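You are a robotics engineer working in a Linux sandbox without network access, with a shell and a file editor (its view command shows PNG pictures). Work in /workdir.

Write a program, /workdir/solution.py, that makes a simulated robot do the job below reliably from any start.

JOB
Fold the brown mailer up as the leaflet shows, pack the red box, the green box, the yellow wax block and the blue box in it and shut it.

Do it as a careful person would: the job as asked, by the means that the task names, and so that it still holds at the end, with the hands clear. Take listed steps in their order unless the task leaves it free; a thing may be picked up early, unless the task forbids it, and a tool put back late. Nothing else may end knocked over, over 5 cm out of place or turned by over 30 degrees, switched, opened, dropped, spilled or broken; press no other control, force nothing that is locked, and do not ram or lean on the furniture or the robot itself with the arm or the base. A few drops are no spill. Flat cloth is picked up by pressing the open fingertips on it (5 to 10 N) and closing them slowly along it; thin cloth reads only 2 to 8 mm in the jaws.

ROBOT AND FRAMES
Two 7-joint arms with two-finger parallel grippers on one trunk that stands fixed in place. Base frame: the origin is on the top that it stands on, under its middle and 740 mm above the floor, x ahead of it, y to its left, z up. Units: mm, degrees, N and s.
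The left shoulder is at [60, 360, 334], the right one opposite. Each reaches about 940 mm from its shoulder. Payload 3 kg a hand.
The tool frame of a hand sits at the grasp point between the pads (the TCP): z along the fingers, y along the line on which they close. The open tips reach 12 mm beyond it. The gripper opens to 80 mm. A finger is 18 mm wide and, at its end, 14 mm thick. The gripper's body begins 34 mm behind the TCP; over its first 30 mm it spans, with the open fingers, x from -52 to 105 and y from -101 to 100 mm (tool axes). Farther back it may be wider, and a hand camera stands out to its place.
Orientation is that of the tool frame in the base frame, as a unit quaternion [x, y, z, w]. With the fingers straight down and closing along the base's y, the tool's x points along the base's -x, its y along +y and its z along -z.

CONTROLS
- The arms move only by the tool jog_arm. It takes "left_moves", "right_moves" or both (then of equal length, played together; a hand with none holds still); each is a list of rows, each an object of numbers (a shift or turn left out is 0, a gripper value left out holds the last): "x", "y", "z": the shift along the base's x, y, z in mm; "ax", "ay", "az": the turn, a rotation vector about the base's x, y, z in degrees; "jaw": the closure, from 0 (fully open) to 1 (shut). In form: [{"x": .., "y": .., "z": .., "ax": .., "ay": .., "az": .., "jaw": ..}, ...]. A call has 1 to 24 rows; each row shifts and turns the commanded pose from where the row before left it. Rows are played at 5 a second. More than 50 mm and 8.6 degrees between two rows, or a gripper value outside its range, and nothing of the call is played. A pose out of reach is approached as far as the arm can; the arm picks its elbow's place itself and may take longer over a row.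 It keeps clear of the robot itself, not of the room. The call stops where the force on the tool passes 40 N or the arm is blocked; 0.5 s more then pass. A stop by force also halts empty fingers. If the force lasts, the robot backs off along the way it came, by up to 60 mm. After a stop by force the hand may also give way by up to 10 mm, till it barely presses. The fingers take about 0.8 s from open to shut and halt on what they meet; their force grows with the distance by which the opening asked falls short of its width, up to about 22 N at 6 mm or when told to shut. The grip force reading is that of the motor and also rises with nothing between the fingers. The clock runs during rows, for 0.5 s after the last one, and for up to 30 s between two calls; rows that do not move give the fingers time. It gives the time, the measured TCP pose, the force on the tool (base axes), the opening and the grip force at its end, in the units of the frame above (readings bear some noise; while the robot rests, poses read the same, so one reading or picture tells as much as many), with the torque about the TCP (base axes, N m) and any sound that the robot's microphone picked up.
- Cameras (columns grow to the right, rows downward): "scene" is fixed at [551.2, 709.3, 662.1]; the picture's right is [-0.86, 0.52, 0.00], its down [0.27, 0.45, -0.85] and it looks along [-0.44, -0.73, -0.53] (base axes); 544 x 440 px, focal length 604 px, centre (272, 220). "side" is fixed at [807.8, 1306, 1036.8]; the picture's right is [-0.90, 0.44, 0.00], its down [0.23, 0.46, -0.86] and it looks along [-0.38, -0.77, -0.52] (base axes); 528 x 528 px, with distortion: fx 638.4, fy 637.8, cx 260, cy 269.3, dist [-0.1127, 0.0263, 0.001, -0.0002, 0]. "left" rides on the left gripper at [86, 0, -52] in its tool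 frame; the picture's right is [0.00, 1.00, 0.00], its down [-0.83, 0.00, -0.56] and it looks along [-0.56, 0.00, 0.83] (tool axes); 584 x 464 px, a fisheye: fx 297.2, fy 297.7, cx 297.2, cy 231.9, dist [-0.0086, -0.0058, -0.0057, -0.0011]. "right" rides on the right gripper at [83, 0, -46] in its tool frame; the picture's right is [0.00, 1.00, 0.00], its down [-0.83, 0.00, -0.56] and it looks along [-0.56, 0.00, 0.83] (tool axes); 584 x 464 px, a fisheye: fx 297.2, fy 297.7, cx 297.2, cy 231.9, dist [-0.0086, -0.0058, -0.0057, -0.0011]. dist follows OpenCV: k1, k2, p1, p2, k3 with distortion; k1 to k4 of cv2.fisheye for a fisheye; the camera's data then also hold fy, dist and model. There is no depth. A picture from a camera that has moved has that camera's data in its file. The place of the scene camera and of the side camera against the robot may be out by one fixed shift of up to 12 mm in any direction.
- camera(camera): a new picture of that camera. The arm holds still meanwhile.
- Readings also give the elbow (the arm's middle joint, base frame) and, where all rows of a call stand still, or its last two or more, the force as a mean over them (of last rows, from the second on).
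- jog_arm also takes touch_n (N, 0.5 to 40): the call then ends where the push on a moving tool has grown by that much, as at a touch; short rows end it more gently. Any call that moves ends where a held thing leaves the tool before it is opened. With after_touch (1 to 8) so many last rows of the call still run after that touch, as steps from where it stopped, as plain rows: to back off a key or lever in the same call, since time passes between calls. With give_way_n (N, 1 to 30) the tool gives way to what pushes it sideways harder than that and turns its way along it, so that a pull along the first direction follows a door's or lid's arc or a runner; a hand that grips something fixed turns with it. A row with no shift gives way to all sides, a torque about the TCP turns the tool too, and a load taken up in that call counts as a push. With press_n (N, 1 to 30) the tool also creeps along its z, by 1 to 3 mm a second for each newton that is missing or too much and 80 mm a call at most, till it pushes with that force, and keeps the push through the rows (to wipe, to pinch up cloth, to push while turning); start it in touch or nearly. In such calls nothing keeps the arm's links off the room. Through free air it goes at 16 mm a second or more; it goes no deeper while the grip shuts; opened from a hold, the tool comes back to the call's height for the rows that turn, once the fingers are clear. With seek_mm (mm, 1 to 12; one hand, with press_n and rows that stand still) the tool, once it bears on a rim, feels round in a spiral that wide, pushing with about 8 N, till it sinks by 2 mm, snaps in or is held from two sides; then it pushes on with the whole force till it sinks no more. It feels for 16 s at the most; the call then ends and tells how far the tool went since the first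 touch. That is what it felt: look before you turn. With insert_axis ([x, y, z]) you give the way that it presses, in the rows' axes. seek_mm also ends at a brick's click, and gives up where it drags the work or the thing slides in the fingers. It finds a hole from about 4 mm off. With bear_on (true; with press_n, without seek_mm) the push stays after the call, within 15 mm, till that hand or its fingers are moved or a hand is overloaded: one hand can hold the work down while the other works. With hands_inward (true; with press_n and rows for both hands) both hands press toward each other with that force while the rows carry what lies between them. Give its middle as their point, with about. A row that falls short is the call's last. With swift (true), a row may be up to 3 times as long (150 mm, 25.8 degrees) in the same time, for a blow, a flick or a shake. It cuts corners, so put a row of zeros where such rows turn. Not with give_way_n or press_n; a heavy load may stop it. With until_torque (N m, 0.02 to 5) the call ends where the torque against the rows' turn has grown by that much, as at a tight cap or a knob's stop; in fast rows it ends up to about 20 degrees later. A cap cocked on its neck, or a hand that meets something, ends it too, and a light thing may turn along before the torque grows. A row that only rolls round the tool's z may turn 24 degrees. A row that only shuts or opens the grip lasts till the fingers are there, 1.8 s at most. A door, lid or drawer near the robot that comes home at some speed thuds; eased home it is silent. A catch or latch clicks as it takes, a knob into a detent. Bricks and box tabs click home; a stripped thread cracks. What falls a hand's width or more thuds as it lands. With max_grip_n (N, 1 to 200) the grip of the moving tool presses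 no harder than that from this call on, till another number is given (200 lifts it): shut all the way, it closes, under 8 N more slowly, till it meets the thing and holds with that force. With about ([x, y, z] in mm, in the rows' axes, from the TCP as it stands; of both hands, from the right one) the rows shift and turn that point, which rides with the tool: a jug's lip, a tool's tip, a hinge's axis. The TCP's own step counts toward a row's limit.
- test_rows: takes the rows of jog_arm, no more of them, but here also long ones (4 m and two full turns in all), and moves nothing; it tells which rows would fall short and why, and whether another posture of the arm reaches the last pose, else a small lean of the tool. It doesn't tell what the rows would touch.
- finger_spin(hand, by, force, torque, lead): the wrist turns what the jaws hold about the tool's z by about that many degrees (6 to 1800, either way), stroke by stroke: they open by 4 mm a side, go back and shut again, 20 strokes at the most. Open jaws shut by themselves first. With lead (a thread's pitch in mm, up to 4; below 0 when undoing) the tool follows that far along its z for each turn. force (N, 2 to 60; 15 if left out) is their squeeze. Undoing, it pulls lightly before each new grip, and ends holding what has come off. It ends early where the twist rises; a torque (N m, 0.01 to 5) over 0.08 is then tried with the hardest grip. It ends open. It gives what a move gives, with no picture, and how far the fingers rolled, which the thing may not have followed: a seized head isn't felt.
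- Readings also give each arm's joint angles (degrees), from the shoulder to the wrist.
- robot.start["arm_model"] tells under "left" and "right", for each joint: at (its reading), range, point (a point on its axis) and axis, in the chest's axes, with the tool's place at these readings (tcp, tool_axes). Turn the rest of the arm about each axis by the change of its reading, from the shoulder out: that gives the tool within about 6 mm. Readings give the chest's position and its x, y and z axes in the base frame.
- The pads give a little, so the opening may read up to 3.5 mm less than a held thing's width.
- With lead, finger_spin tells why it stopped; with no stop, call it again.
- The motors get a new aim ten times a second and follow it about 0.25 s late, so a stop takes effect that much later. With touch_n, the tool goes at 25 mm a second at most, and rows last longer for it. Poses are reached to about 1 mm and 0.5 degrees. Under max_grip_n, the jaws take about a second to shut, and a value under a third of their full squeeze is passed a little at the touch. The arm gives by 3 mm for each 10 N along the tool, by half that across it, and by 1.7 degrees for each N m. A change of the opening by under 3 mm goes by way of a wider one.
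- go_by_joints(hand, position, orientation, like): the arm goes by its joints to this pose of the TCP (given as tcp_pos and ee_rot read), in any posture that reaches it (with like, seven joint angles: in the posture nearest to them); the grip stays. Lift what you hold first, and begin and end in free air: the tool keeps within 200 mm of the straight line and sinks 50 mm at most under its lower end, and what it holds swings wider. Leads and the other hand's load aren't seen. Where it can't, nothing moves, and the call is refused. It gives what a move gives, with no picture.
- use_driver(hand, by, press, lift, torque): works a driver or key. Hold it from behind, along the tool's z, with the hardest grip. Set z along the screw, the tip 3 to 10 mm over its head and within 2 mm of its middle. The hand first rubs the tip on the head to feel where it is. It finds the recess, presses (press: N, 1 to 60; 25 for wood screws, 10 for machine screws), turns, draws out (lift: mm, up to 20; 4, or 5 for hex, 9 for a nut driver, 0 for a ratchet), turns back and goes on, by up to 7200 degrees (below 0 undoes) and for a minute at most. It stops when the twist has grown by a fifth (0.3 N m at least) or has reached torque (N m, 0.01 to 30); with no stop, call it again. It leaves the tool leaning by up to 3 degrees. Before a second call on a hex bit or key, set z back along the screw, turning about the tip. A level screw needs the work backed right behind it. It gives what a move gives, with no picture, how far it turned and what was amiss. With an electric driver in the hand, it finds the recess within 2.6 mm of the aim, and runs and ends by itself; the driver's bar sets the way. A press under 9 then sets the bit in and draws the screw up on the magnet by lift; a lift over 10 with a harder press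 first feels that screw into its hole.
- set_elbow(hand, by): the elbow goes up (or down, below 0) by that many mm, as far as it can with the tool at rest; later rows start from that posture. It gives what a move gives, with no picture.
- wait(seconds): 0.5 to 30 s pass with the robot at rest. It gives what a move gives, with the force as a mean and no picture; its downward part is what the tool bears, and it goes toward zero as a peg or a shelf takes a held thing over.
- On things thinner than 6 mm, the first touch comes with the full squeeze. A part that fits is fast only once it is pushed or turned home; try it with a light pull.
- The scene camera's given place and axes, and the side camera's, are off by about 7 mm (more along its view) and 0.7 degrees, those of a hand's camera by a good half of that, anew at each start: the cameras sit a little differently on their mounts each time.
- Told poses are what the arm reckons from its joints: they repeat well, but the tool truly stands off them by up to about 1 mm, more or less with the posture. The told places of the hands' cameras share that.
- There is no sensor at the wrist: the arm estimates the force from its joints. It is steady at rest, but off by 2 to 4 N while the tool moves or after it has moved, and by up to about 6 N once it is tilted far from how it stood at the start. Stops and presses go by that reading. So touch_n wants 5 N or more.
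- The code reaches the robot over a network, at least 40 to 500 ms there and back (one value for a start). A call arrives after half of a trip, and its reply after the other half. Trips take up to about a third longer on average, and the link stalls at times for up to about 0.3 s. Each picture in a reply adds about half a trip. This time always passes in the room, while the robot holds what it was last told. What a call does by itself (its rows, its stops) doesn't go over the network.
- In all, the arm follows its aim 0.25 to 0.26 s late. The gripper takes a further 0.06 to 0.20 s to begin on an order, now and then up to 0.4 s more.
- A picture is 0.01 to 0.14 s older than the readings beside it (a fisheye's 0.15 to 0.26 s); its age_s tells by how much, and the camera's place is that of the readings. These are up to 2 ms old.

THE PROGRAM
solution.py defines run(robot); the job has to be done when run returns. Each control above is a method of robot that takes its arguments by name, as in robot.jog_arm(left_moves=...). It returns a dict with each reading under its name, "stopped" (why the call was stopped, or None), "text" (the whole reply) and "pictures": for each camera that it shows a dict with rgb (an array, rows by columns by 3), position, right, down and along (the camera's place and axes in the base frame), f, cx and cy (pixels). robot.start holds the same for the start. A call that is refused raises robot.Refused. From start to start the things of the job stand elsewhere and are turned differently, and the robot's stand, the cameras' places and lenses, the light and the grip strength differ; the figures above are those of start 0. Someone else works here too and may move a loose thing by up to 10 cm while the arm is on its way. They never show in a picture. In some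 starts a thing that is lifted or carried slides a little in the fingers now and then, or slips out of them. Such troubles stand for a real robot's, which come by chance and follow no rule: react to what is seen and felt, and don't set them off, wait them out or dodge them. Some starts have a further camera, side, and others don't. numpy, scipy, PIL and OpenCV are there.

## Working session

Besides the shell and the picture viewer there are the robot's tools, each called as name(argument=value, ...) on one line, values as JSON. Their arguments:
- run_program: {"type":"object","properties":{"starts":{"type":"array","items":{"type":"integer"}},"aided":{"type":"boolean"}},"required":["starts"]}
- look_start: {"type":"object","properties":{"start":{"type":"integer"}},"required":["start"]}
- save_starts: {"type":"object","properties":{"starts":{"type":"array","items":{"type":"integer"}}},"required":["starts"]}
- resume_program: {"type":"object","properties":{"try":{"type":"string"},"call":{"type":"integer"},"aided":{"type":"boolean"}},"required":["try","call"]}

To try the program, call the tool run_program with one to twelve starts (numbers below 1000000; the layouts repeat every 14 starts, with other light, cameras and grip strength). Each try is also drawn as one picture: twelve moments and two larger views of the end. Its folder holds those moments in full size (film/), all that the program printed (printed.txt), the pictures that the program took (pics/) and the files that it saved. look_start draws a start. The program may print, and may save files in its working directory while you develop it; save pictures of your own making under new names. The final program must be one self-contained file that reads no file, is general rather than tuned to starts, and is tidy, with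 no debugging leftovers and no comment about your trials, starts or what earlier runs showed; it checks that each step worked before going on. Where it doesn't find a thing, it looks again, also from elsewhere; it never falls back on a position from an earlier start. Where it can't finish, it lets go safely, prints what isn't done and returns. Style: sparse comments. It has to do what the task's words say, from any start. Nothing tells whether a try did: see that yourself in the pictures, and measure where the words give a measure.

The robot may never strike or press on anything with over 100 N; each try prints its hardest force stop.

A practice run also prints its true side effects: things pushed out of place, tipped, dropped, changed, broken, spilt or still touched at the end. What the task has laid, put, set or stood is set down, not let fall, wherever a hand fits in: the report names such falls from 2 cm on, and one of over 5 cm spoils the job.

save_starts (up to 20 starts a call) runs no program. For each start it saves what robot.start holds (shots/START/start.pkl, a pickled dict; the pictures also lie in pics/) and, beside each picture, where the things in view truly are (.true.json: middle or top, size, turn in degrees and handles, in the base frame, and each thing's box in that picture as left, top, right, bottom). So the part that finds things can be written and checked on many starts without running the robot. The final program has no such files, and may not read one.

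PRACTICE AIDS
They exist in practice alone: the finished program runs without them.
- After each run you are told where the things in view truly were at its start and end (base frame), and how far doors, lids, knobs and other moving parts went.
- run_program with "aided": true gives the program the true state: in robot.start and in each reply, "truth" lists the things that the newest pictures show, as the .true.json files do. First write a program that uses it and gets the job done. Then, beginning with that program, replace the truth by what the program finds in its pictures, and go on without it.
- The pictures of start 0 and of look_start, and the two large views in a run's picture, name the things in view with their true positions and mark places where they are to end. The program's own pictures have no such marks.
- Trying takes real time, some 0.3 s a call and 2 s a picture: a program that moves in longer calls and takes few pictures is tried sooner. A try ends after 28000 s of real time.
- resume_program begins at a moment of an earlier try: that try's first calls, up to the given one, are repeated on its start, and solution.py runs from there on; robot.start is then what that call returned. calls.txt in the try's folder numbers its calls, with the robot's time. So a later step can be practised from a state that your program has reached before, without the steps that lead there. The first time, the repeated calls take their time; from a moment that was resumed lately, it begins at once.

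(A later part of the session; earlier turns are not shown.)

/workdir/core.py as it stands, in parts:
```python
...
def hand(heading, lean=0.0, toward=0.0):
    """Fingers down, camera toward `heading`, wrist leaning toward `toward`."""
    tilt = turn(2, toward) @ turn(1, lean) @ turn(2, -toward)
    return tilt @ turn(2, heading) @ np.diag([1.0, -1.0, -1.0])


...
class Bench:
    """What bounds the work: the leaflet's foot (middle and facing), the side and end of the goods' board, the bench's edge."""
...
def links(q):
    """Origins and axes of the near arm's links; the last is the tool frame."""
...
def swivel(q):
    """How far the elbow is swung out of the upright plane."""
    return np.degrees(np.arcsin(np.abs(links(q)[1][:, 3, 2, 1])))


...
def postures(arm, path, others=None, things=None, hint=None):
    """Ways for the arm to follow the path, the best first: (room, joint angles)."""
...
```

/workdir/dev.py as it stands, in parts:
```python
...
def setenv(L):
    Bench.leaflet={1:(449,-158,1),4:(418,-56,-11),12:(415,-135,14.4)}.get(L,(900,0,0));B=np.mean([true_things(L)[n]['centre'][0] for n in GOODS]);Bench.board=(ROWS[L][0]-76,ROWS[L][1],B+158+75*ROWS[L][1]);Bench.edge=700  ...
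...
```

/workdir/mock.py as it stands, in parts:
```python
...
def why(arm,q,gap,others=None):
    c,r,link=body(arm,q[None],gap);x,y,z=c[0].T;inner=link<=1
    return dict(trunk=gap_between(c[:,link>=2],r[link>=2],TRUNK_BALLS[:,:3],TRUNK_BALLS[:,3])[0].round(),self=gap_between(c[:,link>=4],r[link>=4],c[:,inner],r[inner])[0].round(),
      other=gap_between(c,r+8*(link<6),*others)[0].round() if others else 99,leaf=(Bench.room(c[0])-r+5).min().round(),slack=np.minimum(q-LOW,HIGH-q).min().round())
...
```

```bash
cd /workdir && cat mock.py ma.sh ed.py build.py && sed -n 352,378p job.py
```

```text
"""kinematics-only stand-in for the robot (canonical frame): python3 mock.py LAYOUT [-v]"""
from dev import *
import sys,core,strokes
bl=obstacle
VERB='-v' in sys.argv
class Mock:
    class Refused(Exception): pass
    def __init__(s,q=None):
        s.q=[np.array(a,float) for a in (q or ([9,13,4,110,-1,57,14],[5,3,1,122,0,55,6]))];s.g=[80,80];s.t=0;s.n=0;s.held=2.;s.start=s.r()
    def r(s,stop=None):
        d={'stopped':stop,'text':'click','t':round(s.t,1)}
        for a,n in enumerate(('right','left')):
            p,R=tool_pose(a,s.q[a]);d.update({n+'_tcp_pos':p,n+'_ee_rot':Rot.from_matrix(R).as_quat(),n+'_joint angles':s.q[a],n+'_finger_gap':max(s.g[a],s.held),n+'_ft_force':np.zeros(3)})
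        return d
    def wait(s,seconds): s.t+=seconds;s.n+=1;return s.r()
    def go_by_joints(s,hand,position,orientation,like): s.q[hand=='left']=np.array(like);s.t+=3;s.n+=1;return s.r()
    def jog_arm(s,left_moves=None,right_moves=None,touch_n=None,**k):
        if left_moves and right_moves:
            for l,r in zip(left_moves,right_moves): s.jog_arm(left_moves=[l]);s.jog_arm(right_moves=[r]);s.n-=2;s.t-=1.8
            s.n+=1;return s.r()
        s.n+=1;s.t+=.8;a=int(left_moves is not None);rows=left_moves or right_moves;p,R=tool_pose(a,s.q[a]);low=99;sl=99
        assert len(rows)<=24
        if touch_n: rows=rows[:len(rows)//2]
        for r in rows:
            assert np.linalg.norm([r['x'],r['y'],r['z']])<=50 and np.linalg.norm([r['ax'],r['ay'],r['az']])<=8.6
            p=p+vec(r['x'],r['y'],r['z']);R=Rot.from_rotvec([r['ax'],r['ay'],r['az']],degrees=True).as_matrix()@R
            q,ok=solve(a,p,R,s.q[a][None],20);s.q[a]=q[0];s.g[a]=80*(1-r['jaw']);s.t+=.2
            if not ok[0]: print('  MOCK unreachable',s.n,'NF'[a],p,q[0].round());break
            c=clearance(a,q,s.g[a],bl(1-a,s.q[1-a],s.g[1-a]))[0]
            if c<low: low=c;w=why(a,q[0],s.g[a],bl(1-a,s.q[1-a],s.g[1-a]))
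            sl=min(sl,np.minimum(q-LOW,HIGH-q).min())
        if (low<3 or sl<1.) and not (p[1]>130 and w['leaf']<=low+1) and s.n>2: print('  MOCK tight',s.n,'NF'[a],round(low),round(sl),p,s.q[a].round(),{k:int(v) for k,v in w.items() if v<12})
        return s.r('as was asked' if touch_n else None)
class M(Job):
    def views(s,*arms): s.arms.wait(.5);return [None]
    def note_goods(s,views,names=GOODS):
        for n in names: s.goods[n]=Block(GOODS[n],s.box.at(0,0,13),0) if n in s.packed else true_block(true_things(s.L)[n],FLIP if s.L in(1,4,12) else np.ones(3))
    packed=set()
    def check_held(s,name): s.packed.add(name)
    def drag(s,goal):
        super().drag(goal);s.box=s.box.put(s.box.place+(goal-s.box.place)*(.9,.9,0))
    def steer(s,goal,handle,*a):
        was=s.box.place;super().steer(goal,handle,*a)
        if handle=='tuck': d=s.box.place-was;s.box=s.box.put(s.box.place-(*(unit(d[:2])*min(20,np.linalg.norm(d[:2]))),np.clip(d[2],-6,6)));print('  steered',s.box.place)
    def survey(s):
        s.arms.together([[(vec(*p[:2], 410), R, g), (vec(420, y, 410), R, g)] for (p, R, g), y in zip(s.arms.aim, (-220, 220))], speed=200);s.overview(340)
        s.box=Mailer(*PLACES[s.L]);setenv(s.L);s.note_goods([]);s.stand_by(NEAR)
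    k=0
    def achieve(s,name,action,doubts):
        s.k+=1
        if f'-{s.k}' in sys.argv: sys.exit()
        t=time.time();print('==',name,s.arms.reading['t'],s.arms.robot.n);action()
        if time.time()-t>8: print('   took',round(time.time()-t))
_ap=Arms.approach
def _lap(s,arm,*paths,sweeping=False):
    k=_ap(s,arm,*paths,sweeping=sweeping);w=_p(arm,paths[k],s.balls(1-arm),None if sweeping else s.things,s.joints(arm))
    if w[0][0]<7: print('  plan','NF'[arm],k,paths[k][-1][0],round(w[0][0]))
    return k
Arms.approach=_lap
job.recognise=lambda guess,*a,**k:guess
def why(arm,q,gap,others=None):
    c,r,link=body(arm,q[None],gap);x,y,z=c[0].T;inner=link<=1
    return dict(trunk=gap_between(c[:,link>=2],r[link>=2],TRUNK_BALLS[:,:3],TRUNK_BALLS[:,3])[0].round(),self=gap_between(c[:,link>=4],r[link>=4],c[:,inner],r[inner])[0].round(),
      other=gap_between(c,r+8*(link<6),*others)[0].round() if others else 99,leaf=(Bench.room(c[0])-r+5).min().round(),slack=np.minimum(q-LOW,HIGH-q).min().round())
_p=core.postures
def _lp(arm,path,others=None,things=None,hint=None):
    w=_p(arm,path,others,things,hint)
    if hint is None: return w
    if not w: print('  MOCK plan','NF'[arm],path[-1][0],"none") if VERB else 0;return w
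    r,t=w[0];ws=[why(arm,q,path[-1][2],others) for q in t];m={k:(int(min(x[k] for x in ws)),int(np.argmin([x[k] for x in ws]))) for k in ws[0]}
    if VERB: print('  MOCK plan','NF'[arm],path[-1][0].round(),'room',round(r),t[0].round().astype(int),t[-1].round().astype(int),len(t),{k:v for k,v in m.items() if v[0]<(6 if k=='slack' else 20)})
    return w
core.postures=_lp
_r=core.route
def _lr(*a):
    t=time.time();w=_r(*a)
    if w is None or time.time()-t>3 or len(w)>3 or VERB and len(w)>1: print('  MOCK route',w and len(w),a[6:],round(time.time()-t,1),clearance(a[0],np.array([a[1],a[2]]),*a[3:6]))
    return w
core.route=_lr
_b=Station.best
def cardwhy(b):
    P=b.cloud();S=P[P[:,2]>6];o={'bench':Bench.room(P).min(),'com':Bench.edge-25-P[:,0].mean()}
    if len(S): o['feet']=gap_between(S,np.full(len(S),5),FEET[:,:3],FEET[:,3])
    return {k:int(v) for k,v in o.items() if v<12}
def diag(s,place):
    print('  diag',place,[cardwhy(b.put(place)) for b in s.boxes]);box=s.boxes[0].put(place);things=cKDTree(box.cloud()) if len(s.boxes)==1 else None
    for scene in s.scenes:
        others=None
        for arm,path in scene:
            w=_p(arm,box.path(path),others,things)
            if not w: print('    ','NF'[arm],'none');continue
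            r,t=w[0];ws=[why(arm,q,path[-1][2],others) for q in t];m={k:(int(min(x[k] for x in ws)),int(np.argmin([x[k] for x in ws]))) for k in ws[0]}
            print('    ','NF'[arm],'room',round(r),t[0].round().astype(int),t[-1].round().astype(int),len(t),{k:v for k,v in m.items() if v[0]<(6 if k=='slack' else 15)})
            others=bl(arm,t[-1],3)
def _lb(s,*a):
    if '-d' in sys.argv and s.room(a[0])<14: diag(s,a[0])
    t=time.time();r=_b(s,*a)
    if '-d' in sys.argv and r[1]<10: diag(s,r[0])
    print('  station',r[0],round(r[1],1),f'{time.time()-t:.0f}s');return r
Station.best=_lb
_w=Mailer.way
def _lw(s,goal,h):
    w=_w(s,goal,h);r=[round(s.put(p).room()) for p in w]
    if min(r)<6: print('  way',[(p.round().tolist(),x) for p,x in zip(w,r) if x<6])
    return w
Mailer.way=_lw
if __name__=='__main__':
    j=M(Mock());j.L=int(sys.argv[1]);j.work();print(j.arms.reading['t'],j.arms.robot.n)
def from_state(run,n,box=None):
    L=pickle.load(open(f'/workdir/runs/{run}/log.pkl','rb'));d=pickle.loads(L['states'][max(k for k in L['states'] if k<=n)])
    r=[c[3] for c in L['calls'] if c[0]<=n and 'left_joint angles' in c[3]][-1]
    m=Mock([r[a+'_joint angles'] for a in d['names']]);m.g=[r[a+'_finger_gap'] for a in d['names']];m.start=m.r()
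    j=M(m);j.L=int(run.split('start')[1])%14;j.box,j.goods=d['box'],d['goods'];Bench.leaflet,Bench.board,Bench.edge=d['bench'];Bench.board=(*Bench.board,320)[:3]
    if n in L['states']: j.grips=d['grips']
    else: j.box=[e['true'] for e in L['log'] if e['kind']=='box' and e['n']<=n][-1]
    return j
export OMP_NUM_THREADS=1; mkdir -p mk
echo ${@:-0 1 2 3 4 5 6 7 8 9 10 11 12 13} | tr ' ' '\n' | xargs -P2 -I{} sh -c 'python3 mock.py {} > mk/{}.txt 2>&1'
for L in ${@:-0 1 2 3 4 5 6 7 8 9 10 11 12 13}; do echo "--L$L"; python3 - <<EE
import re
o='';k=0
for l in open('mk/$L.txt'):
    if l.startswith('=='): k+=1
    elif l.startswith('  station'): o+=f' {k}:'+','.join(re.findall(r'-?\d+',l.split(']')[0]))+'/'+l.split(']')[1].split()[0]
    elif 'took' not in l: o+=f'\n  {k} '+' '.join(l.split())[:150]+'\n'
print(o.replace('\n\n','\n').rstrip())
EE
done
def sub(f,a,b):
    s=open(f).read();assert s.count(a)==1,(f,s.count(a),a);open(f,'w').write(s.replace(a,b))
def block(f,a,b,new):
    s=open(f).read();assert s.count(a)==1,(f,s.count(a),a);i=s.index(a);j=s.index(b,i+1) if b else len(s);open(f,'w').write(s[:i]+new+s[j:])
import re
out='"""Folds the mailer, packs the four goods in it and shuts it."""\n'
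for f in ('core','model','sight','strokes','job'):
    s=open(f+'.py').read()
    out+=re.sub(r'^from (core|model|sight|strokes) import \*\n','',s).rstrip('\n')+'\n'
assert 'DEV' not in out
open('final.py','w').write(out)
        self.box = self.box.bent(bends)
        self.go(FAR, *(self.box.path([raised(pinching("front", u, a), 90)]) for u, a in ((40, 0), (-40, 180), (-40, 0), (40, 180))))
        self.look(bends)
        self.expect("back", 72 if np.abs(self.box.place - was).max() > 5 else 67)

    def ears(self, side):
        paths = {(end + " ear", side): ear_path(end, side, wall) for end, wall in (("front", HELD), ("back", self.box.angles["back"]))}
        arm = self.present(side, (280, -180, 94) if side > 0 else (250, -60, 108), paths.values())
        for ear, path in paths.items():
            if self.box.angles[ear] < 70:
                path = self.approach(arm, path)
                self.arms.move(arm, path[:-4], speed=45, jolts=2)
                self.arms.wait(5)
                self.arms.move(arm, path[-4:])
                self.look({ear: 83})
                self.expect(ear, 70)

    def side_wall(self, side):
        path = side_lift(side)
        arm = self.present(side, (280, -180, 94) if side > 0 else (260, -105, 112), [path])
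        self.approach(arm, path)
        heel = vec(-side * (HALF_U if self.box.angles["outer", -side] > 10 else 236), 0, 0)
        (p, R, g), tilt = pinching(*self.grips[1 - arm]), turn(1, -side * np.degrees(12 / (236 + abs(heel[0]))))
        level = self.arms.aim[1 - arm]
        self.arms.move(1 - arm, self.box.path([(heel + tilt @ (p - heel), tilt @ R, g)]))
        try:
            self.crease(arm, path, 6, flat=False)
```

```bash
cd /workdir && cat model.py strokes.py
```

```text
from core import *


# ---------------------------------------------------------------- the mailer

# The blank in its own frame: u across, v toward the lid, z up; sides are +1 and -1.
# Each panel has its parent, a point on its crease, the way it points and its outline.
CARD = 3.0
HALF_U, HALF_V = 102.5, 63.5
GOODS = {"red box": (105, 36, 20), "green box": (66, 34, 20), "yellow wax block": (60, 35, 18), "blue box": (52, 30, 18)}
BOARD = (300, 150, 12)
FEET = np.array([b for c in TRUNK[:3] for b in beads(*c)]
                + [(60, -360, z, r) for z, r in ((10, 95), (50, 93), (90, 93), (130, 92), (170, 84), (230, 75))])


def symmetric(half):
    return half + [(-u, v) for u, v in half[::-1]]


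PANELS = {
    "floor": (None, (0, 0), (0, 1), symmetric([(102.5, -63.5), (102.5, 63.5)])),
    "front": ("floor", (0, -63.5), (0, -1), symmetric([(99.5, -126), (99.5, -63.5)])),
    "back": ("floor", (0, 63.5), (0, 1), symmetric([(99.5, 63.5), (99.5, 126.5)])),
    "lid": ("back", (0, 126.5), (0, 1), symmetric([(92, 126.5), (92, 250)])),
    "tuck": ("lid", (0, 250), (0, 1), symmetric([(87, 250), (87, 287), (81, 301), (67, 307)]))}
for s in (1, -1):
    for name, parent, u0, outline in [
            ("front ear", "front", 99.5, [(99.5, -124), (134, -122), (159.5, -109), (159.5, -67), (99.5, -67)]),
            ("back ear", "back", 99.5, [(99.5, 67), (159.5, 67), (159.5, 109), (134, 122), (99.5, 124)]),
            ("outer", "floor", 102.5, [(102.5, -64.5), (166, -64.5), (166, 64.5), (102.5, 64.5)]),
            ("rim", ("outer", s), 166, [(166, -61), (173, -61), (173, 61), (166, 61)]),
            ("inner", ("rim", s), 173, [(173, -61), (234.5, -58), (234.5, 58), (173, 61)]),
            ("wing", "lid", 92, [(92, 128), (104, 131), (118, 139), (129, 152), (140, 172), (146, 190),
                                 (146, 224), (92, 242)])]:
        PANELS[name, s] = (parent, (s * u0, 0), (s, 0), [(s * u, v) for u, v in outline[::s]])


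class Mailer:
    def __init__(self, x, y, yaw, angles=()):
        self.place = vec(x, y, yaw)
        self.angles = {**dict.fromkeys(PANELS, 0.0), **dict(angles)}

    def at(self, *p):
        return vec(*self.place[:2], 0) + turn(2, self.place[2]) @ vec(*p)

    def local(self, p):
        return (p - vec(*self.place[:2], 0)) @ turn(2, self.place[2])

    def path(self, path):
        return [(self.at(*p), turn(2, self.place[2]) @ R, g) for p, R, g in path]

    def frames(self):
        """For each panel, the turn and shift that take the flat blank's points to it."""
        out = {None: (turn(2, self.place[2]), vec(*self.place[:2], CARD / 2))}
        for name, (parent, crease, (du, dv), _) in PANELS.items():
            R, t = out[parent]
            fold = turn(0, dv * self.angles[name]) if dv else turn(1, -du * self.angles[name])
            c = vec(*crease, 0)
            out[name] = R @ fold, t + R @ (c - fold @ c)
        return {name: out[name] for name in PANELS}

    def point(self, panel, u, v):
        R, t = self.frames()[panel]
        return t + R @ vec(u, v, 0)

    def cloud(self, names=PANELS):
        frames = self.frames()
        return np.concatenate([GRIDS[n] @ frames[n][0].T + frames[n][1] for n in names])

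    def put(self, place):
        return Mailer(*place, self.angles)

    def bent(self, angles):
        return Mailer(*self.place, {**self.angles, **angles})

    def slope(self):
        return self.angles["back"] + self.angles["lid"]

    def chord(self):
        """The slope of the line from the back wall's foot to the end of the tuck flap."""
        _, v, z = self.local(self.point("tuck", 0, 307))
        return np.degrees(np.arctan2(z - CARD / 2, v - HALF_V))

    def room(self, play=5):
        """How far the card is from what it may not touch; flat card slides under the robot's feet."""
        points = self.cloud()
        standing = points[points[:, 2] > 6]
        room = min(Bench.room(points).min(), Bench.edge - 25 - points[:, 0].mean())
        if len(standing):
            room = min(room, gap_between(standing, np.full(len(standing), play), FEET[:, :3], FEET[:, 3]))
        return room

    def way(self, goal, handle):
        """Places that lead to the goal, shifted to where the card and the hand have room; a high handle needs more."""
        steps = int(max(abs(goal[2] - self.place[2]) / 10, np.linalg.norm(goal[:2] - self.place[:2]) / 35)) + 1
        line, shifts = np.linspace(self.place, goal, steps + 1), np.mgrid[-72:73:12, -48:49:12, 0:1].reshape(3, -1).T
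        jumps = ((shifts[:, None] - shifts) ** 2).sum(-1) / 40
        still = len(shifts) // 2
        totals = [1e9 * (np.arange(len(shifts)) != still)]
        for place in line[1:-1]:
            wanting = [(16 - box.room(5 + handle[2] / 20), (185 - box.at(*handle)[0]) / 3) for box in map(self.put, place + shifts)]
            totals.append((totals[-1] + jumps).min(1) + (np.maximum(wanting, 0) ** 2).sum(1) + jumps[still] / 20)
        chosen = [still]
        for total in totals[:0:-1]:
            chosen.append((total + jumps[chosen[-1]]).argmin())
        return list(line[1:] + shifts[chosen[::-1]])


def grid(outline, step=8.0):
    ring = np.array(outline, np.float32)
    us, vs = (np.linspace(a, b, int((b - a) / step) + 2) for a, b in zip(ring.min(0), ring.max(0)))
    return np.array([(u, v, 0) for u in us for v in vs
                     if cv2.pointPolygonTest(ring, (float(u), float(v)), True) > -1])


GRIDS = {name: grid(panel[3]) for name, panel in PANELS.items()}
from sight import *


# ---------------------------------------------------------------- strokes

# Paths of the hands in the mailer's frame, as lists of (position, rotation, opening).
FRONT, BACK = vec(0, -HALF_V, CARD / 2), vec(0, HALF_V, CARD / 2)
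HELD, TUCKED, PALM = 86, 106, 33
PINCHED = {"front": {"front": HELD}, "tuck": {"back": 94, "lid": -4, "tuck": 0}}
SLOTS = {"red box": (-43, -43), "green box": (-1, -27), "yellow wax block": (14, 10), "blue box": (47, 47)}

FRONT_LIFT = [(0, 0, -0.4, 0), (0, 0, 0.8, 6), (10, 0, 0, 7), (20, 0, 0, 7.5), (30, 0, 0, 7.5),
              (40, 0, 0, 7), (50, 0, 0, 6.5)]
FRONT_PUSH = [(28, 28, 10, 6), (45, 28, 14, 5), (60, 26, 14, 4), (75, 24, 13, 2), (90, 24, 11, 0), (105, 27, 10, 0),
              (120, 30, 9, 0), (135, 30, 9, 0), (149, 30, 9, 0)]
FRONT_SCOOP = [(-8, 45, 12, -14), (-8, 45, 12, 2), (10, 40, 12, 4)]
FRONT_CATCH = [(12, 25, 4, -12), (12, 25, 4, 4)]
LID_LIFT = [(0, 0, (-1.4, -0.4), (-3.5, 0)), (0, 0, (-0.7, 0.3), (1, 4.5)), (3, 0, (0, 0.3), (1.5, 5)),
            (4.5, 0, (10, 0.3), (1.5, 5)), (4.5, 0, (10, 0.3), 5), (4.5, 0, (10, 0.3), (5, 1.5)), (5, 0, 11, (5, 1.5)),
            (7, 0, 11, 5), (14, 0, 11, 4.5), (22, 1, 11, 4), (30, 4, 11, 3.5), (40, 9, 11, 2.5), (50, 14, 12, 1.5),
            (58, 19, 12, 1), (64.5, 24, 13, 0)]
LID_CATCH = [(32, 7, 16, 4), (45, 20, 16, 5), (60, 38, 22, 4), (75, 54, 30, 2)]
LID_SCOOP = [(-6, 270, 45), (-6, 218, 45), (15, 214, 48), (30, 212, 50), (45, 212, 50), (60, 212, 52), (75, 213, 56)]
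LID_PUSH = [(90, 213, 60), (101, 213, 64)]
BACK_PUSH = [(90, 212, 64), (78, 212, 64), (73, 139, 64), (65, 91, 64), (57, 62, 63), (57, 55, 62), (75, 55, 60),
             (95, 55, 60), (115, 55, 60), (135.5, 55, 60)]
LID_LEAVE = [(91, 62, 60), (78, 122, 64), (72, 215, 64), (66, 285, 50)]
STEEP_PUSH = [(84, 222, 44), (78, 139, 34), (62, 100, 20), (50, 72, 14), (48, 54, 16), (72, 53, 26), (95, 54, 34),
              (115, 55, 40), (135.5, 55, 38)]
STEEP_LEAVE = [(100, 60, 41), (86, 122, 44), (70, 205, 44), (70, 285, 40)]
STRAIGHTEN = [(70, 205, 44), (85, 200, 48)]
SIDE_LIFT = [(2, 0, 8, 0), (2, 0, 8, 5), (7, 0, 8, 5)] + [(a, a / 10, 8, 5) for a in range(14, 99, 12)]
EAR_FRONT = [(a, 43, 30, 0, 0, 60) for a in (-20, 10, 40, 70, 95, 120, 140)]
EAR_BACK = [(-14, 54, 31, 24, 22, 0), (0, 49, 30, 24, 21, 0), (25, 48, 31, 20, 17, 24), (50, 48, 33, 15, 15, 54),
            (75, 46, 34, 12, 14, 70), (100, 45, 34, 10, 13, 70), (125, 43, 35, 9, 10, 70), (150, 42, 35, 8, 6, 70)]
WING_SQUEEZE = [(145, 140, 22, 29), (136, 88, 22, 29), (88, 90, 22, 29), (80, 93, 22, 26), (68, 95, 22, 26),
                (67, 95, 16, 20)]
ROLL_UP = [(28, 5, 1, 56, 0, 8, 48), (44, 6, 2, 48, 0, 8, 48), (58, 14, 8, 48, 0, 8, 48), (76, 18, 10, 45, 0, 8, 48),
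           (90, 26, 10, 44, 0, 10, 48), (90, 42, 14, 44, 0, 13, 48)]
ROLL_IN = [(90, 60, 14, 44, 0, 14, 48), (90, 76, 13, 44, 0, 14, 46), (90, 88, 22, 34, 0, 14, 46),
           (90, 94, 32, 34, 0, 14, 42), (90, 97, 48, 37, -6, 14, 34), (90, 97, 62, 39, -12, 14, 30)]


def heading(a):
    return vec(cos(a), sin(a), 0)


def raised(pose, by):
    return pose[0] + by * UP, pose[1], pose[2]


def moved(path, by):
    return [(p + by, R, g) for p, R, g in path]


def from_above(path, by):
    return [raised(path[0], by)] + path


def sided(path, side):
    """A path on the +u side, mirrored for the other one."""
    m = vec(side, 1, 1)
    return [(p * m, R * np.outer(m, vec(1, side, 1)), g) for p, R, g in path]


def pressing(u, v, R):
    """The open fingertips come down on the flat card."""
    below = -R[2, 2] * TIP + abs(R[2, 0]) * 9 + abs(R[2, 1]) * 48
    return from_above([(vec(u, v, CARD - 1.5 + below), R, 80)], 90)


def pinching(panel, u, camera):
    if panel == "tuck":
        return vec(u, HALF_V - 4, 231), hand(camera), 0
    return vec(u, -HALF_V - 3.4, 46 + abs(u) / 18), turn(0, 90 - HELD) @ hand(camera, u / 8, 0), 0


def leading(grip, places):
    return [Mailer(*place).path([pinching(*grip)])[0] for place in places]


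def flap_path(crease, out, length, table, gap):
    """Carries a flap on the fingers' flanks; rows are angle, lean, and overlap and squeeze of both fingers or each."""
    o, path = heading(out), []

    def ray(a):
        return cos(a) * o + sin(a) * UP

    for angle, lean, overlap, squeeze in table:
        R = hand(out + 180, lean, out)
        corners = (crease + length * ray(angle) + CARD / 2 * ray(angle - 90) - np.outer(squeeze, ray(angle))
                   - np.outer(overlap, ray(max(angle, 90 - lean))) + np.outer((-1, 1), (gap / 2 + 4) * R[:, 1]))
        R = Rot.from_rotvec(np.cross(R[:, 1], unit(corners[1] - corners[0]))).as_matrix() @ R
        path.append((corners.mean(0) - R @ vec(9, 0, TIP), R, gap))
    return path


def edge_lift(path, out):
    return [moved(path, 8 * heading(out) + z * UP)[0] for z in (60, 3)] + path


def rolled(path, angle=180):
    return [(p, R @ turn(2, angle), g) for p, R, g in path]


def pokes(table):
    """The fingertips behind the back wall and lid; rows are angle, radius and lean."""
    return [(vec(-25, HALF_V + radius * cos(angle), radius * sin(angle)) - hand(-90, lean, 90) @ vec(9, 0, TIP),
             hand(-90, lean, 90), 40) for angle, radius, lean in table]


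def lid_catch(chord):
    """Takes up a lid that already slopes."""
    lean = max(0, chord / 2 - 12)
    rows = [(chord - 1, lean, 16, -8), (chord - 1, lean, 16, 3)] + [row for row in LID_CATCH if row[0] > chord + 5]
    return from_above(flap_path(BACK - (25, 0, 0), 90, 243.5, rows, 40), 35)


def back_paths(box, overhangs):
    """Raising the lid, sliding down it to push the back wall over, and leaving.

    Before the leaflet, the hand turns its camera away from the lid so that it can stand steeper.
    """
    if overhangs:
        return from_above(pokes(LID_SCOOP + LID_PUSH), 80), pokes(BACK_PUSH), pokes(LID_LEAVE)
    p, R, _ = pokes(STEEP_PUSH)[0]
    turning = [(p, R @ turn(2, a), 0) for a in (0, -90, -180)]
    return lid_catch(box.chord()) + pokes(LID_PUSH), turning + rolled(pokes(STEEP_PUSH)), rolled(pokes(STEEP_LEAVE))


def ear_path(end, side, wall):
    """The inner finger sweeps an ear round; rows are angle, radius, height, two leans and opening."""
    e, path = (1 if end == "back" else -1), []
    for angle, radius, height, lean, forward, gap in EAR_BACK if end == "back" else EAR_FRONT:
        H, n = turn(0, forward) @ hand(-90, lean, 0), heading(-e * (angle + 90))
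        tip = vec(99.5, e * HALF_V, height) + radius * heading(-e * angle)
        tip -= n * (CARD / 2 + 9 * abs(n @ H[:, 0]) + 6 * abs(n @ H[:, 1]))
        tip[1] += e * 42 * cos(wall) / sin(wall) * np.interp(angle, (0, 50), (1, 0))
        path.append((tip - (6 + gap / 2) * H[:, 1] - TIP * H[:, 2], H, gap))
    lead = [vec(22, -25, 45), vec(22, 0, 0)] if end == "back" else [vec(0, 0, 50)]
    return sided([moved(path, by)[0] for by in lead] + path + path[-2:-5:-1] + [raised(path[-4], 70)], side)


def side_lift(side):
    path = flap_path(vec(side * HALF_U, -34, 9), 90 - 90 * side, 134, SIDE_LIFT, 0)
    return edge_lift(rolled(path), 90 - 90 * side)


def roll_path(side, table):
    """The inner finger rolls the side flap over; rows are its three bends, where it bears, leans and opening."""
    path = []
    for outer, rim, inner, reach, lean, forward, gap in table:
        R, t = Mailer(0, 0, 0, {("outer", 1): outer, ("rim", 1): rim, ("inner", 1): inner}).frames()["inner", 1]
        H, bend = turn(0, forward) @ hand(-90, lean, 0), outer + rim + inner + lean
        if bend < 90:
            corner = t + R @ vec(234.5, 0, -CARD / 2) + (61.5 - reach) * H[:, 2]
        else:
            corner = t + R @ vec(173 + reach, 0, -CARD / 2)
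        path.append((corner - (13 * (bend < 180) + gap / 2) * H[:, 1] - TIP * H[:, 2], H, gap))
    return sided(path, side)


def roll_rows(box, side):
    """The rows that roll the flap up and in; one that is already curled is taken where it stands, with wider jaws."""
    outer, rim, inner = (box.angles[panel, side] for panel in ("outer", "rim", "inner"))
    if rim + inner < 30:
        return ROLL_UP, ROLL_IN
    rest = [(*row[:6], 70 if row[2] < 30 else row[6]) for row in ROLL_IN[:-1] if row[1] + row[2] > rim + inner + 8]
    return [(outer - 8, rim - 4, inner - 4, 44, 0, 13, 70), (90, rim, inner + 4, 44, 0, 13, 70)], rest + ROLL_IN[-1:]


def whole_roll(box, side):
    up, down = roll_rows(box, side)
    return from_above(roll_path(side, up + down), 55)


def hook_path(box):
    """One finger draws the lid forward by its wing till the back wall stands nearly upright.

    A straight tuck flap is kept further back, out from under the other wrist.
    """
    H, path, now, upright = hand(0, 15, -90), [], box.angles["back"], np.interp(box.angles["tuck"], (-9, -4), (89, 86.5))
    for back, behind, above in ((now, 22, 70), (now, 22, 0), (max(now, 80), 0, 0), (upright, 0, 0)):
        edge = box.put((0, 0, 0)).bent({"back": back, "lid": box.angles["lid"] + 2}).point(("wing", 1), 126, 231)
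        path.append((edge + vec(9, behind + 3, above) - H @ vec(0, -40, TIP - 24), H, 80))
    return path + [moved(path, vec(u, 20, z))[-1] for u, z in ((0, 0), (0, 70), (45, 70), (45, 130))]


def backstop():
    return [(vec(u, -22, z), hand(180, 20, -90), 70) for u, z in ((-128, 105), (-128, 52), (-115, 52))]


def picking(block, camera, lean):
    """The open hand comes down over a good, leaning along it."""
    R = hand(block.yaw + camera, lean, block.yaw)
    return [(block.middle + block.size[2] / 2 * UP - above * R[:, 2], R, block.size[1] + 18) for above in (90, 30)]


def packing(u):
    return [(vec(u, 3, z), hand(-90), 0) for z in (105, 42)]


def lid_frame(box, slope):
    """The lid's hinge and axes (across, out of its back, along it) when it points `slope` degrees up from the back."""
    back = box.angles["back"]
    return vec(0, HALF_V + 63 * cos(back), CARD / 2 + 63 * sin(back)), turn(0, slope - 90)


def tuck_point(box, slope, bend, along, out=0.0):
    hinge, L = lid_frame(box, slope)
    return hinge + L @ (123.5 * UP + turn(0, bend) @ vec(0, out, along))


def tuck_twist(box, camera):
    """Pinches the tuck flap and starts its crease, bearing down on the lid so that the mailer stays put."""
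    now = box.slope(), box.angles["tuck"]
    return [(tuck_point(box, slope, bend, along) - down * UP, turn(0, slope + bend - 90) @ hand(camera), gap)
            for slope, bend, along, down, gap in ((*now, 100, 0, 60), (*now, 44, 0, 60), (*now, 44, 0, 0), (*now, 44, 0, 0),
                                                  (78, 4, 44, 3, 0), (78, 22, 44, 4, 0), (78, 40, 44, 4, 0),
                                                  (78, 58, 44, 4, 0), (78, 43, 44, 2, 0), (81, 29, 44, 0, 0),
                                                  (81, 29, 44, 0, 60), (81, 29, 95, 0, 60))]


def tuck_push(box, camera):
    """The underside of the hand pushes the tuck flap's edge toward the lid's hinge."""
    slope, bend, path = box.slope(), box.angles["tuck"], []
    for b, above in [(bend, 30), (bend, 4)] + [(b, 0) for b in np.linspace(bend, TUCKED, 6)[1:]]:
        H = hand(camera, max(slope + 0.3 * b - 93, slope + b - 176), -90)
        edge = tuck_point(box, slope, b, 57, CARD / 2)
        path.append((edge + above * UP - H @ vec(0, -58 * cos(camera), -PALM), H, 0))
    return path


def wing_twist(box, side):
    """Pinches a wing and twists it in, then half way back."""
    (hinge, L), now, path = lid_frame(box, box.slope()), box.angles["wing", side], []
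    twist = [(bend, 0, 0) for bend in (now, *np.linspace(now, 100, 6), 84, 68, 52)]
    for bend, above, gap in [(now, 60, 50), (now, 0, 50)] + twist + [(52, 0, 40), (52, 60, 40)]:
        H = L @ hand(-bend, 8 + bend / 30, -bend)
        path.append((hinge + L @ (vec(92, 0, 80) + 39 * heading(-bend)) - H @ vec(-9, 0, TIP + above), H, gap))
    return sided(path, side)


def wing_squeeze(box, side):
    """One fingertip sweeps a wing far in while the other one backs the lid."""
    hinge, L = lid_frame(box, box.slope())
    H, path = L @ turn(0, -9) @ hand(180, 45, 0), []
    for u, along, ahead, gap in WING_SQUEEZE:
        path.append((hinge + L @ vec(u, -ahead, along) - H @ vec(9, -gap / 2, TIP), H, gap))
    return sided(path, side)


def lid_push(box, camera):
    """The fingers set the lid up, then push it over while the hand bears on its top, so that the mailer stays put."""
    path = []
    for slope in box.slope(), *np.linspace(max(box.slope(), 81), 143, 10):
        hinge, L = lid_frame(box, slope)
        tip = vec(0, CARD / 2 + max(0, 12 * sin(slope) + 36 * cos(slope)), 125 - min(48.5 / sin(slope), 60))
        path.append((hinge + L @ tip + vec(0, 14, TIP), hand(camera), 0))
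    return [moved(path, vec(0, 3, z))[k] for k, z in ((0, 75), (0, 8), (1, 6))] + path[1:]


def rear_stop():
    """The shut fingers stand behind the back wall."""
    return [(vec(u, v, z), hand(157, 48, 157), 0) for u, v, z in ((-100, 110, 120), (-70, 96, 58), (-70, 86.5, 58))]


def closing_path(box, camera):
    """One fingertip holds the lid down while the other one leads the tuck flap in behind the front wall.

    A lid that hangs low would give way under the flap's face, so then the pad takes the flap's edge.
    """
    low, now, path = np.clip(box.slope() + 1, 142, 147), box.angles["tuck"], []
    if box.slope() < 134:
        rows = [(box.slope(), now, 50, -7), (low, now, 50, -3), (low, 70, 50, 0), (low, 80, 50, 0), (low + 1, 92, 50, 0)]
    else:
        rows = [(box.slope(), now, 65, 9), (low, now, 65, 7), (low, now, 57, 7), (low, 80, 57, 7), (low + 1, 92, 57, 4)]
    for slope, bend, along, overlap in rows + [(low + 2, 101, 50, 0), (150, 108, 46, 0), (157, 108, 44, 0)]:
        (hinge, L), front = lid_frame(box, slope), tuck_point(box, slope, bend, along, CARD / 2)
        depth = (hinge - front) @ L[:, 1] + CARD / 2
        tilt = turn(0, slope - 180 + np.degrees(np.arcsin(depth / np.hypot(80, overlap)) + np.arctan2(overlap, 80)))
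        path.append((front + tilt @ vec(-25, 40, TIP - overlap), tilt @ hand(camera), 80))
    for hinge, L in (lid_frame(box, 166), lid_frame(box, 176)):
        path.append((hinge + L @ vec(0, CARD / 2, 58) + vec(-25, -40, TIP), hand(camera), 80))
    return from_above(path, 65)


class Station:
    """A step's needs: the states that the mailer goes through, and scenes of (arm, path) played one after the other."""

    def __init__(self, box, scenes, states=({},), borne=(), overhanging=()):
        self.boxes, self.scenes = [box.bent(state) for state in states], scenes
        self.borne, self.overhanging = borne, overhanging

    def room(self, place, enough=-20):
        """The least room that the card and the arms have with the mailer at this place."""
        box = self.boxes[0].put(place)
        least = min([state.put(place).room() + 6 for state in self.boxes]
                    + [Bench.edge + 8 - box.at(*point)[0] for point in self.borne]
                    + [box.at(*point)[0] - Bench.edge for point in self.overhanging])
        things = cKDTree(box.cloud()) if least > enough and len(self.boxes) == 1 else None
        for scene in self.scenes:
            others = None
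            for arm, path in scene:
                ways = postures(arm, box.path(path), others, things) if least > enough else []
                if not ways:
                    return -99
                least, others = min(least, ways[0][0]), obstacle(arm, ways[0][1][-1], 3)
        return least

    def best(self, wish, swing):
        """A roomy place near the wish, and its room."""
        def cost(shift):
            return np.linalg.norm(shift * (1, 1, 2.5)) / 20

        def better(best, shift):
            enough = best[0] + cost(shift)
            room = min(12, self.room(wish + shift, enough)) if enough < 12 else -99
            return (room - cost(shift), shift) if room > enough else best

        best = reduce(better, sorted(np.mgrid[-60:46:15, -45:76:15, -swing:swing + 1:6].reshape(3, -1).T, key=cost), (-20, 0 * UP))
        for step in (8, 8, 4, 4):
            best = reduce(better, best[1] + step * vec((1, 0, 0), (-1, 0, 0), (0, 1, 0), (0, -1, 0)), best)
        if best[0] + cost(best[1]) < -2:
            raise Failed("there is no room to work on the mailer")
        return wish + best[1], best[0] + cost(best[1])
```

```bash
cd /workdir && cat > t.py <<'E'
from mock import *
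for L in (4,1,12,6):
    setenv(L)
    print(L,Bench.leaflet,Bench.board,Bench.edge)
    for arm,pose in ((NEAR,(vec(370, -520, 300), hand(-65, 15, -65), 60)),(FAR,(vec(370, 300, 290), hand(60, 15, 60), 60))):
        for r,t in core.postures(arm,[pose])[:5]:
            print('  ',arm,round(r),t[0].round(),swivel(t).round(),links(t)[0][0,3].round(),why(arm,t[0],60))
E
python3 t.py; timeout 300 python3 mock.py 4 -v -5 2>&1 | tail -40
```

```text
4 (418, -56, -11) (136, -0.05, np.float64(262.75)) 700
   0 30 [ -31.  -26.   -0.  148.    9.   71. -150.] [0. 0.] [   7. -328.  655.] {'trunk': np.float64(233.0), 'self': np.float64(164.0), 'other': 99, 'leaf': np.float64(97.0), 'slack': np.float64(26.0)}
   0 30 [ -45.  -26.   13.  148.   14.   72. -155.] [5. 5.] [  25. -300.  653.] {'trunk': np.float64(216.0), 'self': np.float64(167.0), 'other': 99, 'leaf': np.float64(90.0), 'slack': np.float64(26.0)}
   0 30 [ -17.  -26.  -14.  148.    3.   70. -145.] [6. 6.] [ -12. -359.  653.] {'trunk': np.float64(249.0), 'self': np.float64(161.0), 'other': 99, 'leaf': np.float64(102.0), 'slack': np.float64(26.0)}
   0 30 [ -59.  -28.   26.  147.   20.   73. -160.] [12. 12.] [  47. -270.  648.] {'trunk': np.float64(199.0), 'self': np.float64(170.0), 'other': 99, 'leaf': np.float64(83.0), 'slack': np.float64(27.0)}
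   0 30 [  -2.  -29.  -28.  148.   -4.   70. -139.] [13. 13.] [ -30. -395.  646.] {'trunk': np.float64(249.0), 'self': np.float64(158.0), 'other': 99, 'leaf': np.float64(109.0), 'slack': np.float64(26.0)}
   1 30 [   4.  -36.    0.  158.   15.   65. -123.] [0. 0.] [ -58. -367.  638.] {'trunk': np.float64(198.0), 'self': np.float64(145.0), 'other': 99, 'leaf': np.float64(35.0), 'slack': np.float64(16.0)}
   1 30 [  -9.  -36.   12.  158.   22.   67. -129.] [7. 7.] [ -59. -325.  636.] {'trunk': np.float64(196.0), 'self': np.float64(149.0), 'other': 99, 'leaf': np.float64(35.0), 'slack': np.float64(16.0)}
   1 30 [  16.  -37.  -12.  159.    7.   64. -117.] [7. 7.] [ -54. -412.  635.] {'trunk': np.float64(198.0), 'self': np.float64(140.0), 'other': 99, 'leaf': np.float64(35.0), 'slack': np.float64(15.0)}
   1 30 [ -22.  -39.   25.  157.   30.   71. -136.] [15. 15.] [ -57. -274.  627.] {'trunk': np.float64(148.0), 'self': np.float64(141.0), 'other': 99, 'leaf': np.float64(35.0), 'slack': np.float64(17.0)}
   1 30 [  29.  -39.  -25.  159.   -2.   63. -109.] [16. 16.] [ -48. -461.  625.] {'trunk': np.float64(198.0), 'self': np.float64(136.0), 'other': 99, 'leaf': np.float64(35.0), 'slack': np.float64(15.0)}
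1 (449, -158, 1) (69, 0.03, np.float64(327.5)) 700
   0 30 [ -31.  -26.   -0.  148.    9.   71. -150.] [0. 0.] [   7. -328.  655.] {'trunk': np.float64(233.0), 'self': np.float64(164.0), 'other': 99, 'leaf': np.float64(97.0), 'slack': np.float64(26.0)}
   0 30 [ -45.  -26.   13.  148.   14.   72. -155.] [5. 5.] [  25. -300.  653.] {'trunk': np.float64(216.0), 'self': np.float64(167.0), 'other': 99, 'leaf': np.float64(90.0), 'slack': np.float64(26.0)}
   0 30 [ -17.  -26.  -14.  148.    3.   70. -145.] [6. 6.] [ -12. -359.  653.] {'trunk': np.float64(249.0), 'self': np.float64(161.0), 'other': 99, 'leaf': np.float64(102.0), 'slack': np.float64(26.0)}
   0 30 [ -59.  -28.   26.  147.   20.   73. -160.] [12. 12.] [  47. -270.  648.] {'trunk': np.float64(199.0), 'self': np.float64(170.0), 'other': 99, 'leaf': np.float64(83.0), 'slack': np.float64(27.0)}
   0 30 [  -2.  -29.  -28.  148.   -4.   70. -139.] [13. 13.] [ -30. -395.  646.] {'trunk': np.float64(249.0), 'self': np.float64(158.0), 'other': 99, 'leaf': np.float64(109.0), 'slack': np.float64(26.0)}
   1 30 [   4.  -36.    0.  158.   15.   65. -123.] [0. 0.] [ -58. -367.  638.] {'trunk': np.float64(198.0), 'self': np.float64(145.0), 'other': 99, 'leaf': np.float64(35.0), 'slack': np.float64(16.0)}
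   1 30 [  -9.  -36.   12.  158.   22.   67. -129.] [7. 7.] [ -59. -325.  636.] {'trunk': np.float64(196.0), 'self': np.float64(149.0), 'other': 99, 'leaf': np.float64(35.0), 'slack': np.float64(16.0)}
   1 30 [  16.  -37.  -12.  159.    7.   64. -117.] [7. 7.] [ -54. -412.  635.] {'trunk': np.float64(198.0), 'self': np.float64(140.0), 'other': 99, 'leaf': np.float64(35.0), 'slack': np.float64(15.0)}
   1 30 [ -22.  -39.   25.  157.   30.   71. -136.] [15. 15.] [ -57. -274.  627.] {'trunk': np.float64(148.0), 'self': np.float64(141.0), 'other': 99, 'leaf': np.float64(35.0), 'slack': np.float64(17.0)}
   1 30 [  29.  -39.  -25.  159.   -2.   63. -109.] [16. 16.] [ -48. -461.  625.] {'trunk': np.float64(198.0), 'self': np.float64(136.0), 'other': 99, 'leaf': np.float64(35.0), 'slack': np.float64(15.0)}
12 (415, -135, 14.4) (122, -0.16, np.float64(264.75)) 700
   0 30 [ -31.  -26.   -0.  148.    9.   71. -150.] [0. 0.] [   7. -328.  655.] {'trunk': np.float64(233.0), 'self': np.float64(164.0), 'other': 99, 'leaf': np.float64(97.0), 'slack': np.float64(26.0)}
   0 30 [ -45.  -26.   13.  148.   14.   72. -155.] [5. 5.] [  25. -300.  653.] {'trunk': np.float64(216.0), 'self': np.float64(167.0), 'other': 99, 'leaf': np.float64(90.0), 'slack': np.float64(26.0)}
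   0 30 [ -17.  -26.  -14.  148.    3.   70. -145.] [6. 6.] [ -12. -359.  653.] {'trunk': np.float64(249.0), 'self': np.float64(161.0), 'other': 99, 'leaf': np.float64(102.0), 'slack': np.float64(26.0)}
   0 30 [ -59.  -28.   26.  147.   20.   73. -160.] [12. 12.] [  47. -270.  648.] {'trunk': np.float64(199.0), 'self': np.float64(170.0), 'other': 99, 'leaf': np.float64(83.0), 'slack': np.float64(27.0)}
   0 30 [  -2.  -29.  -28.  148.   -4.   70. -139.] [13. 13.] [ -30. -395.  646.] {'trunk': np.float64(249.0), 'self': np.float64(158.0), 'other': 99, 'leaf': np.float64(109.0), 'slack': np.float64(26.0)}
   1 30 [   4.  -36.    0.  158.   15.   65. -123.] [0. 0.] [ -58. -367.  638.] {'trunk': np.float64(198.0), 'self': np.float64(145.0), 'other': 99, 'leaf': np.float64(35.0), 'slack': np.float64(16.0)}
   1 30 [  -9.  -36.   12.  158.   22.   67. -129.] [7. 7.] [ -59. -325.  636.] {'trunk': np.float64(196.0), 'self': np.float64(149.0), 'other': 99, 'leaf': np.float64(35.0), 'slack': np.float64(16.0)}
   1 30 [  16.  -37.  -12.  159.    7.   64. -117.] [7. 7.] [ -54. -412.  635.] {'trunk': np.float64(198.0), 'self': np.float64(140.0), 'other': 99, 'leaf': np.float64(35.0), 'slack': np.float64(15.0)}
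   1 30 [ -22.  -39.   25.  157.   30.   71. -136.] [15. 15.] [ -57. -274.  627.] {'trunk': np.float64(148.0), 'self': np.float64(141.0), 'other': 99, 'leaf': np.float64(35.0), 'slack': np.float64(17.0)}
   1 30 [  29.  -39.  -25.  159.   -2.   63. -109.] [16. 16.] [ -48. -461.  625.] {'trunk': np.float64(198.0), 'self': np.float64(136.0), 'other': 99, 'leaf': np.float64(35.0), 'slack': np.float64(15.0)}
6 (900, 0, 0) (89, 0.11, np.float64(272.0)) 303
   0 30 [ -31.  -26.   -0.  148.    9.   71. -150.] [0. 0.] [   7. -328.  655.] {'trunk': np.float64(233.0), 'self': np.float64(164.0), 'other': 99, 'leaf': np.float64(97.0), 'slack': np.float64(26.0)}
   0 30 [ -45.  -26.   13.  148.   14.   72. -155.] [5. 5.] [  25. -300.  653.] {'trunk': np.float64(216.0), 'self': np.float64(167.0), 'other': 99, 'leaf': np.float64(90.0), 'slack': np.float64(26.0)}
   0 30 [ -17.  -26.  -14.  148.    3.   70. -145.] [6. 6.] [ -12. -359.  653.] {'trunk': np.float64(249.0), 'self': np.float64(161.0), 'other': 99, 'leaf': np.float64(102.0), 'slack': np.float64(26.0)}
   0 30 [ -59.  -28.   26.  147.   20.   73. -160.] [12. 12.] [  47. -270.  648.] {'trunk': np.float64(199.0), 'self': np.float64(170.0), 'other': 99, 'leaf': np.float64(83.0), 'slack': np.float64(27.0)}
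   0 30 [  -2.  -29.  -28.  148.   -4.   70. -139.] [13. 13.] [ -30. -395.  646.] {'trunk': np.float64(249.0), 'self': np.float64(158.0), 'other': 99, 'leaf': np.float64(109.0), 'slack': np.float64(26.0)}
   1 30 [   4.  -36.    0.  158.   15.   65. -123.] [0. 0.] [ -58. -367.  638.] {'trunk': np.float64(198.0), 'self': np.float64(145.0), 'other': 99, 'leaf': np.float64(35.0), 'slack': np.float64(16.0)}
   1 30 [  -9.  -36.   12.  158.   22.   67. -129.] [7. 7.] [ -59. -325.  636.] {'trunk': np.float64(196.0), 'self': np.float64(149.0), 'other': 99, 'leaf': np.float64(35.0), 'slack': np.float64(16.0)}
   1 30 [  16.  -37.  -12.  159.    7.   64. -117.] [7. 7.] [ -54. -412.  635.] {'trunk': np.float64(198.0), 'self': np.float64(140.0), 'other': 99, 'leaf': np.float64(35.0), 'slack': np.float64(15.0)}
   1 30 [ -22.  -39.   25.  157.   30.   71. -136.] [15. 15.] [ -57. -274.  627.] {'trunk': np.float64(148.0), 'self': np.float64(141.0), 'other': 99, 'leaf': np.float64(35.0), 'slack': np.float64(17.0)}
   1 30 [  29.  -39.  -25.  159.   -2.   63. -109.] [16. 16.] [ -48. -461.  625.] {'trunk': np.float64(198.0), 'self': np.float64(136.0), 'other': 99, 'leaf': np.float64(35.0), 'slack': np.float64(15.0)}
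  MOCK plan N [ 370. -520.  300.] room 30 [ -31  -26    0  148    9   71 -150] [ -31  -26    0  148    9   71 -150] 2 {}
  MOCK plan F [ 238. -163.  104.] room 27 [ 78  18   0 132  17  34  57] [ 72  23  -3 123  16  39  51] 11 {}
  MOCK plan F [ 130. -142.   15.] room 14 [ 66  17  16 136 -25  28  97] [ 71  31   8 132 -36  19 107] 5 {'trunk': (14, 2), 'other': (18, 0)}
  MOCK route 2 () 0.2 [27.5 17.8]
  MOCK plan N [ 356. -148.  271.] room 12 [ 27  -2   0 144   6  44  28] [  31   -6   -6  135   19   87 -156] 49 {'other': (16, 35), 'leaf': (12, 2)}
  MOCK route 2 () 0.1 [53.9 23. ]
  MOCK plan F [ 108. -188.  138.] room -28 [  85   19    1  124   -8   42 -184] [  85   19    1  124   -8   42 -184] 2 {'trunk': (-24, 0), 'other': (-28, 0)}
  MOCK plan F [ 116. -108.  138.] room 30 [ 17  15  63 145 -36  27  14] [ 17  15  63 145 -36  27  14] 2 {}
   took 8
== raising the front wall 262.1 104
  station [ 210. -120.   78.] 7.7 17s
  way [([155.0, -189.0, -28.0], 5), ([210.0, -120.0, 78.0], 5)]
  MOCK plan N [ 370. -520.  300.] room 30 [ -31  -26    0  148    9   71 -150] [ -31  -26    0  148    9   71 -150] 2 {}
  MOCK plan F [ 143. -147.  281.] room -30 [   1    8   62  121   -8   56 -208] [-10 -37  83 127  41  65 -51] 29 {'trunk': (-30, 19), 'other': (-9, 16), 'slack': (1, 0)}
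  MOCK plan F [ 143.5 -146.8  281. ] none
  MOCK plan F [160. -69. 281.] room -3 [  63   15    4  106   -1   59 -209] [ 66 -15  10 143   3  52 -28] 30 {'other': (-3, 15), 'slack': (0, 0)}
  MOCK plan F [160.1 -68.5 281. ] none
  MOCK plan F [112. -70. 281.] room -30 [   1    8   62  121   -8   56 -208] [  17  -35   63  142   36   61 -114] 22 {'trunk': (-30, 19), 'other': (-9, 16), 'slack': (1, 0)}
  MOCK plan F [112. -70. 281.] room -2 [ 63   4  -1 121   0  55 -34] [ 71 -16  12 144   4  52  90] 22 {'trunk': (6, 19), 'other': (-2, 16)}
  MOCK plan F [190. -56. 281.] room -3 [  63   15    4  106   -1   59 -209] [ 72 -16   0 144   0  52 -97] 22 {'other': (-3, 15), 'slack': (0, 0)}
  MOCK plan F [190. -56. 281.] room 3 [ 66  15   0 106   0  59 -30] [ 76 -16  -3 144  -1  52  84] 22 {'other': (3, 15)}
  MOCK plan F [ 170. -108.  281.] room 2 [   1    8   62  121   -8   56 -208] [   8  -20   66  135   22   55 -158] 17 {'other': (16, 14), 'slack': (1, 0)}
  MOCK plan F [ 170. -108.  281.] room 18 [ 63   4  -1 121   0  55 -34] [ 70  -8   7 136   1  52  38] 17 {'other': (18, 16)}
  MOCK route 2 () 0.2 [30.5 35. ]
  steered [ 174.6 -161.8  -44. ]
  way [([210.0, -120.0, 78.0], 5)]
  MOCK plan F [ 143. -147.  281.] room -19 [  65  -16    0  143    0   53 -159] [ 66  -2  15 129   1  53 -22] 24 {'trunk': (6, 13), 'other': (-19, 10)}
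  MOCK plan F [ 143. -147.  281.] room -46 [ -9 -46  67 140  45  69 -13] [-16 -63  79 124  62  84 117] 24 {'trunk': (-46, 20), 'other': (-39, 23), 'slack': (2, 23)}
  MOCK plan F [160. -69. 281.] room -18 [  75   -3  -13  130   -1   54 -161] [ 77 -15   0 143   0  52 -25] 25 {'other': (-18, 10)}
  MOCK plan F [160.1 -68.5 281. ] none
  MOCK plan F [131. -58. 281.] room -19 [  65  -16    0  143    0   53 -159] [ 69 -18  11 146   4  52 -72] 19 {'trunk': (6, 13), 'other': (-19, 10)}
  MOCK plan F [131. -58. 281.] room -13 [ 65 -16   1 143   0  53  21] [ 68 -18  12 146   5  52 108] 19 {'trunk': (6, 13), 'other': (-13, 10)}
  MOCK plan F [200. -16. 281.] room -18 [  61   -3    1  130    0   54 -162] [ 65 -22   4 150   2  52 -81] 19 {'other': (-18, 10)}
  MOCK plan F [200. -16. 281.] room -12 [ 64  -3  -1 130   0  54  18] [ 67 -22   2 150   1  52 100] 19 {'other': (-12, 10)}
  MOCK plan F [ 116. -109.  281.] room -19 [  65  -16    0  143    0   53 -159] [  73   -9   10  137    2   52 -105] 15 {'trunk': (19, 12), 'other': (-19, 10)}
  MOCK plan F [ 116. -109.  281.] room -13 [ 65 -16   1 143   0  53  21] [ 72  -9  11 137   2  52  75] 15 {'trunk': (19, 12), 'other': (-13, 10)}
  MOCK plan F [ 196. -118.  281.] room -18 [  61   -3    1  130    0   54 -162] [  70   -5    4  133    0   53 -113] 15 {'other': (-18, 10)}
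  MOCK plan F [ 196. -118.  281.] room -12 [ 64  -3  -1 130   0  54  18] [ 72  -5   2 133   0  53  67] 15 {'other': (-12, 10)}
Stopped: the left arm finds no free way. Not done: raising the front wall, folding a pair of ears in, raising a side wall, rolling a side wall in, turning the mailer for packing, packing the red box, packing the green box, packing the yellow wax block, packing the blue box, bending the wings, bending the tuck flap, leading the wings in, shutting the lid.
288.9 119
```

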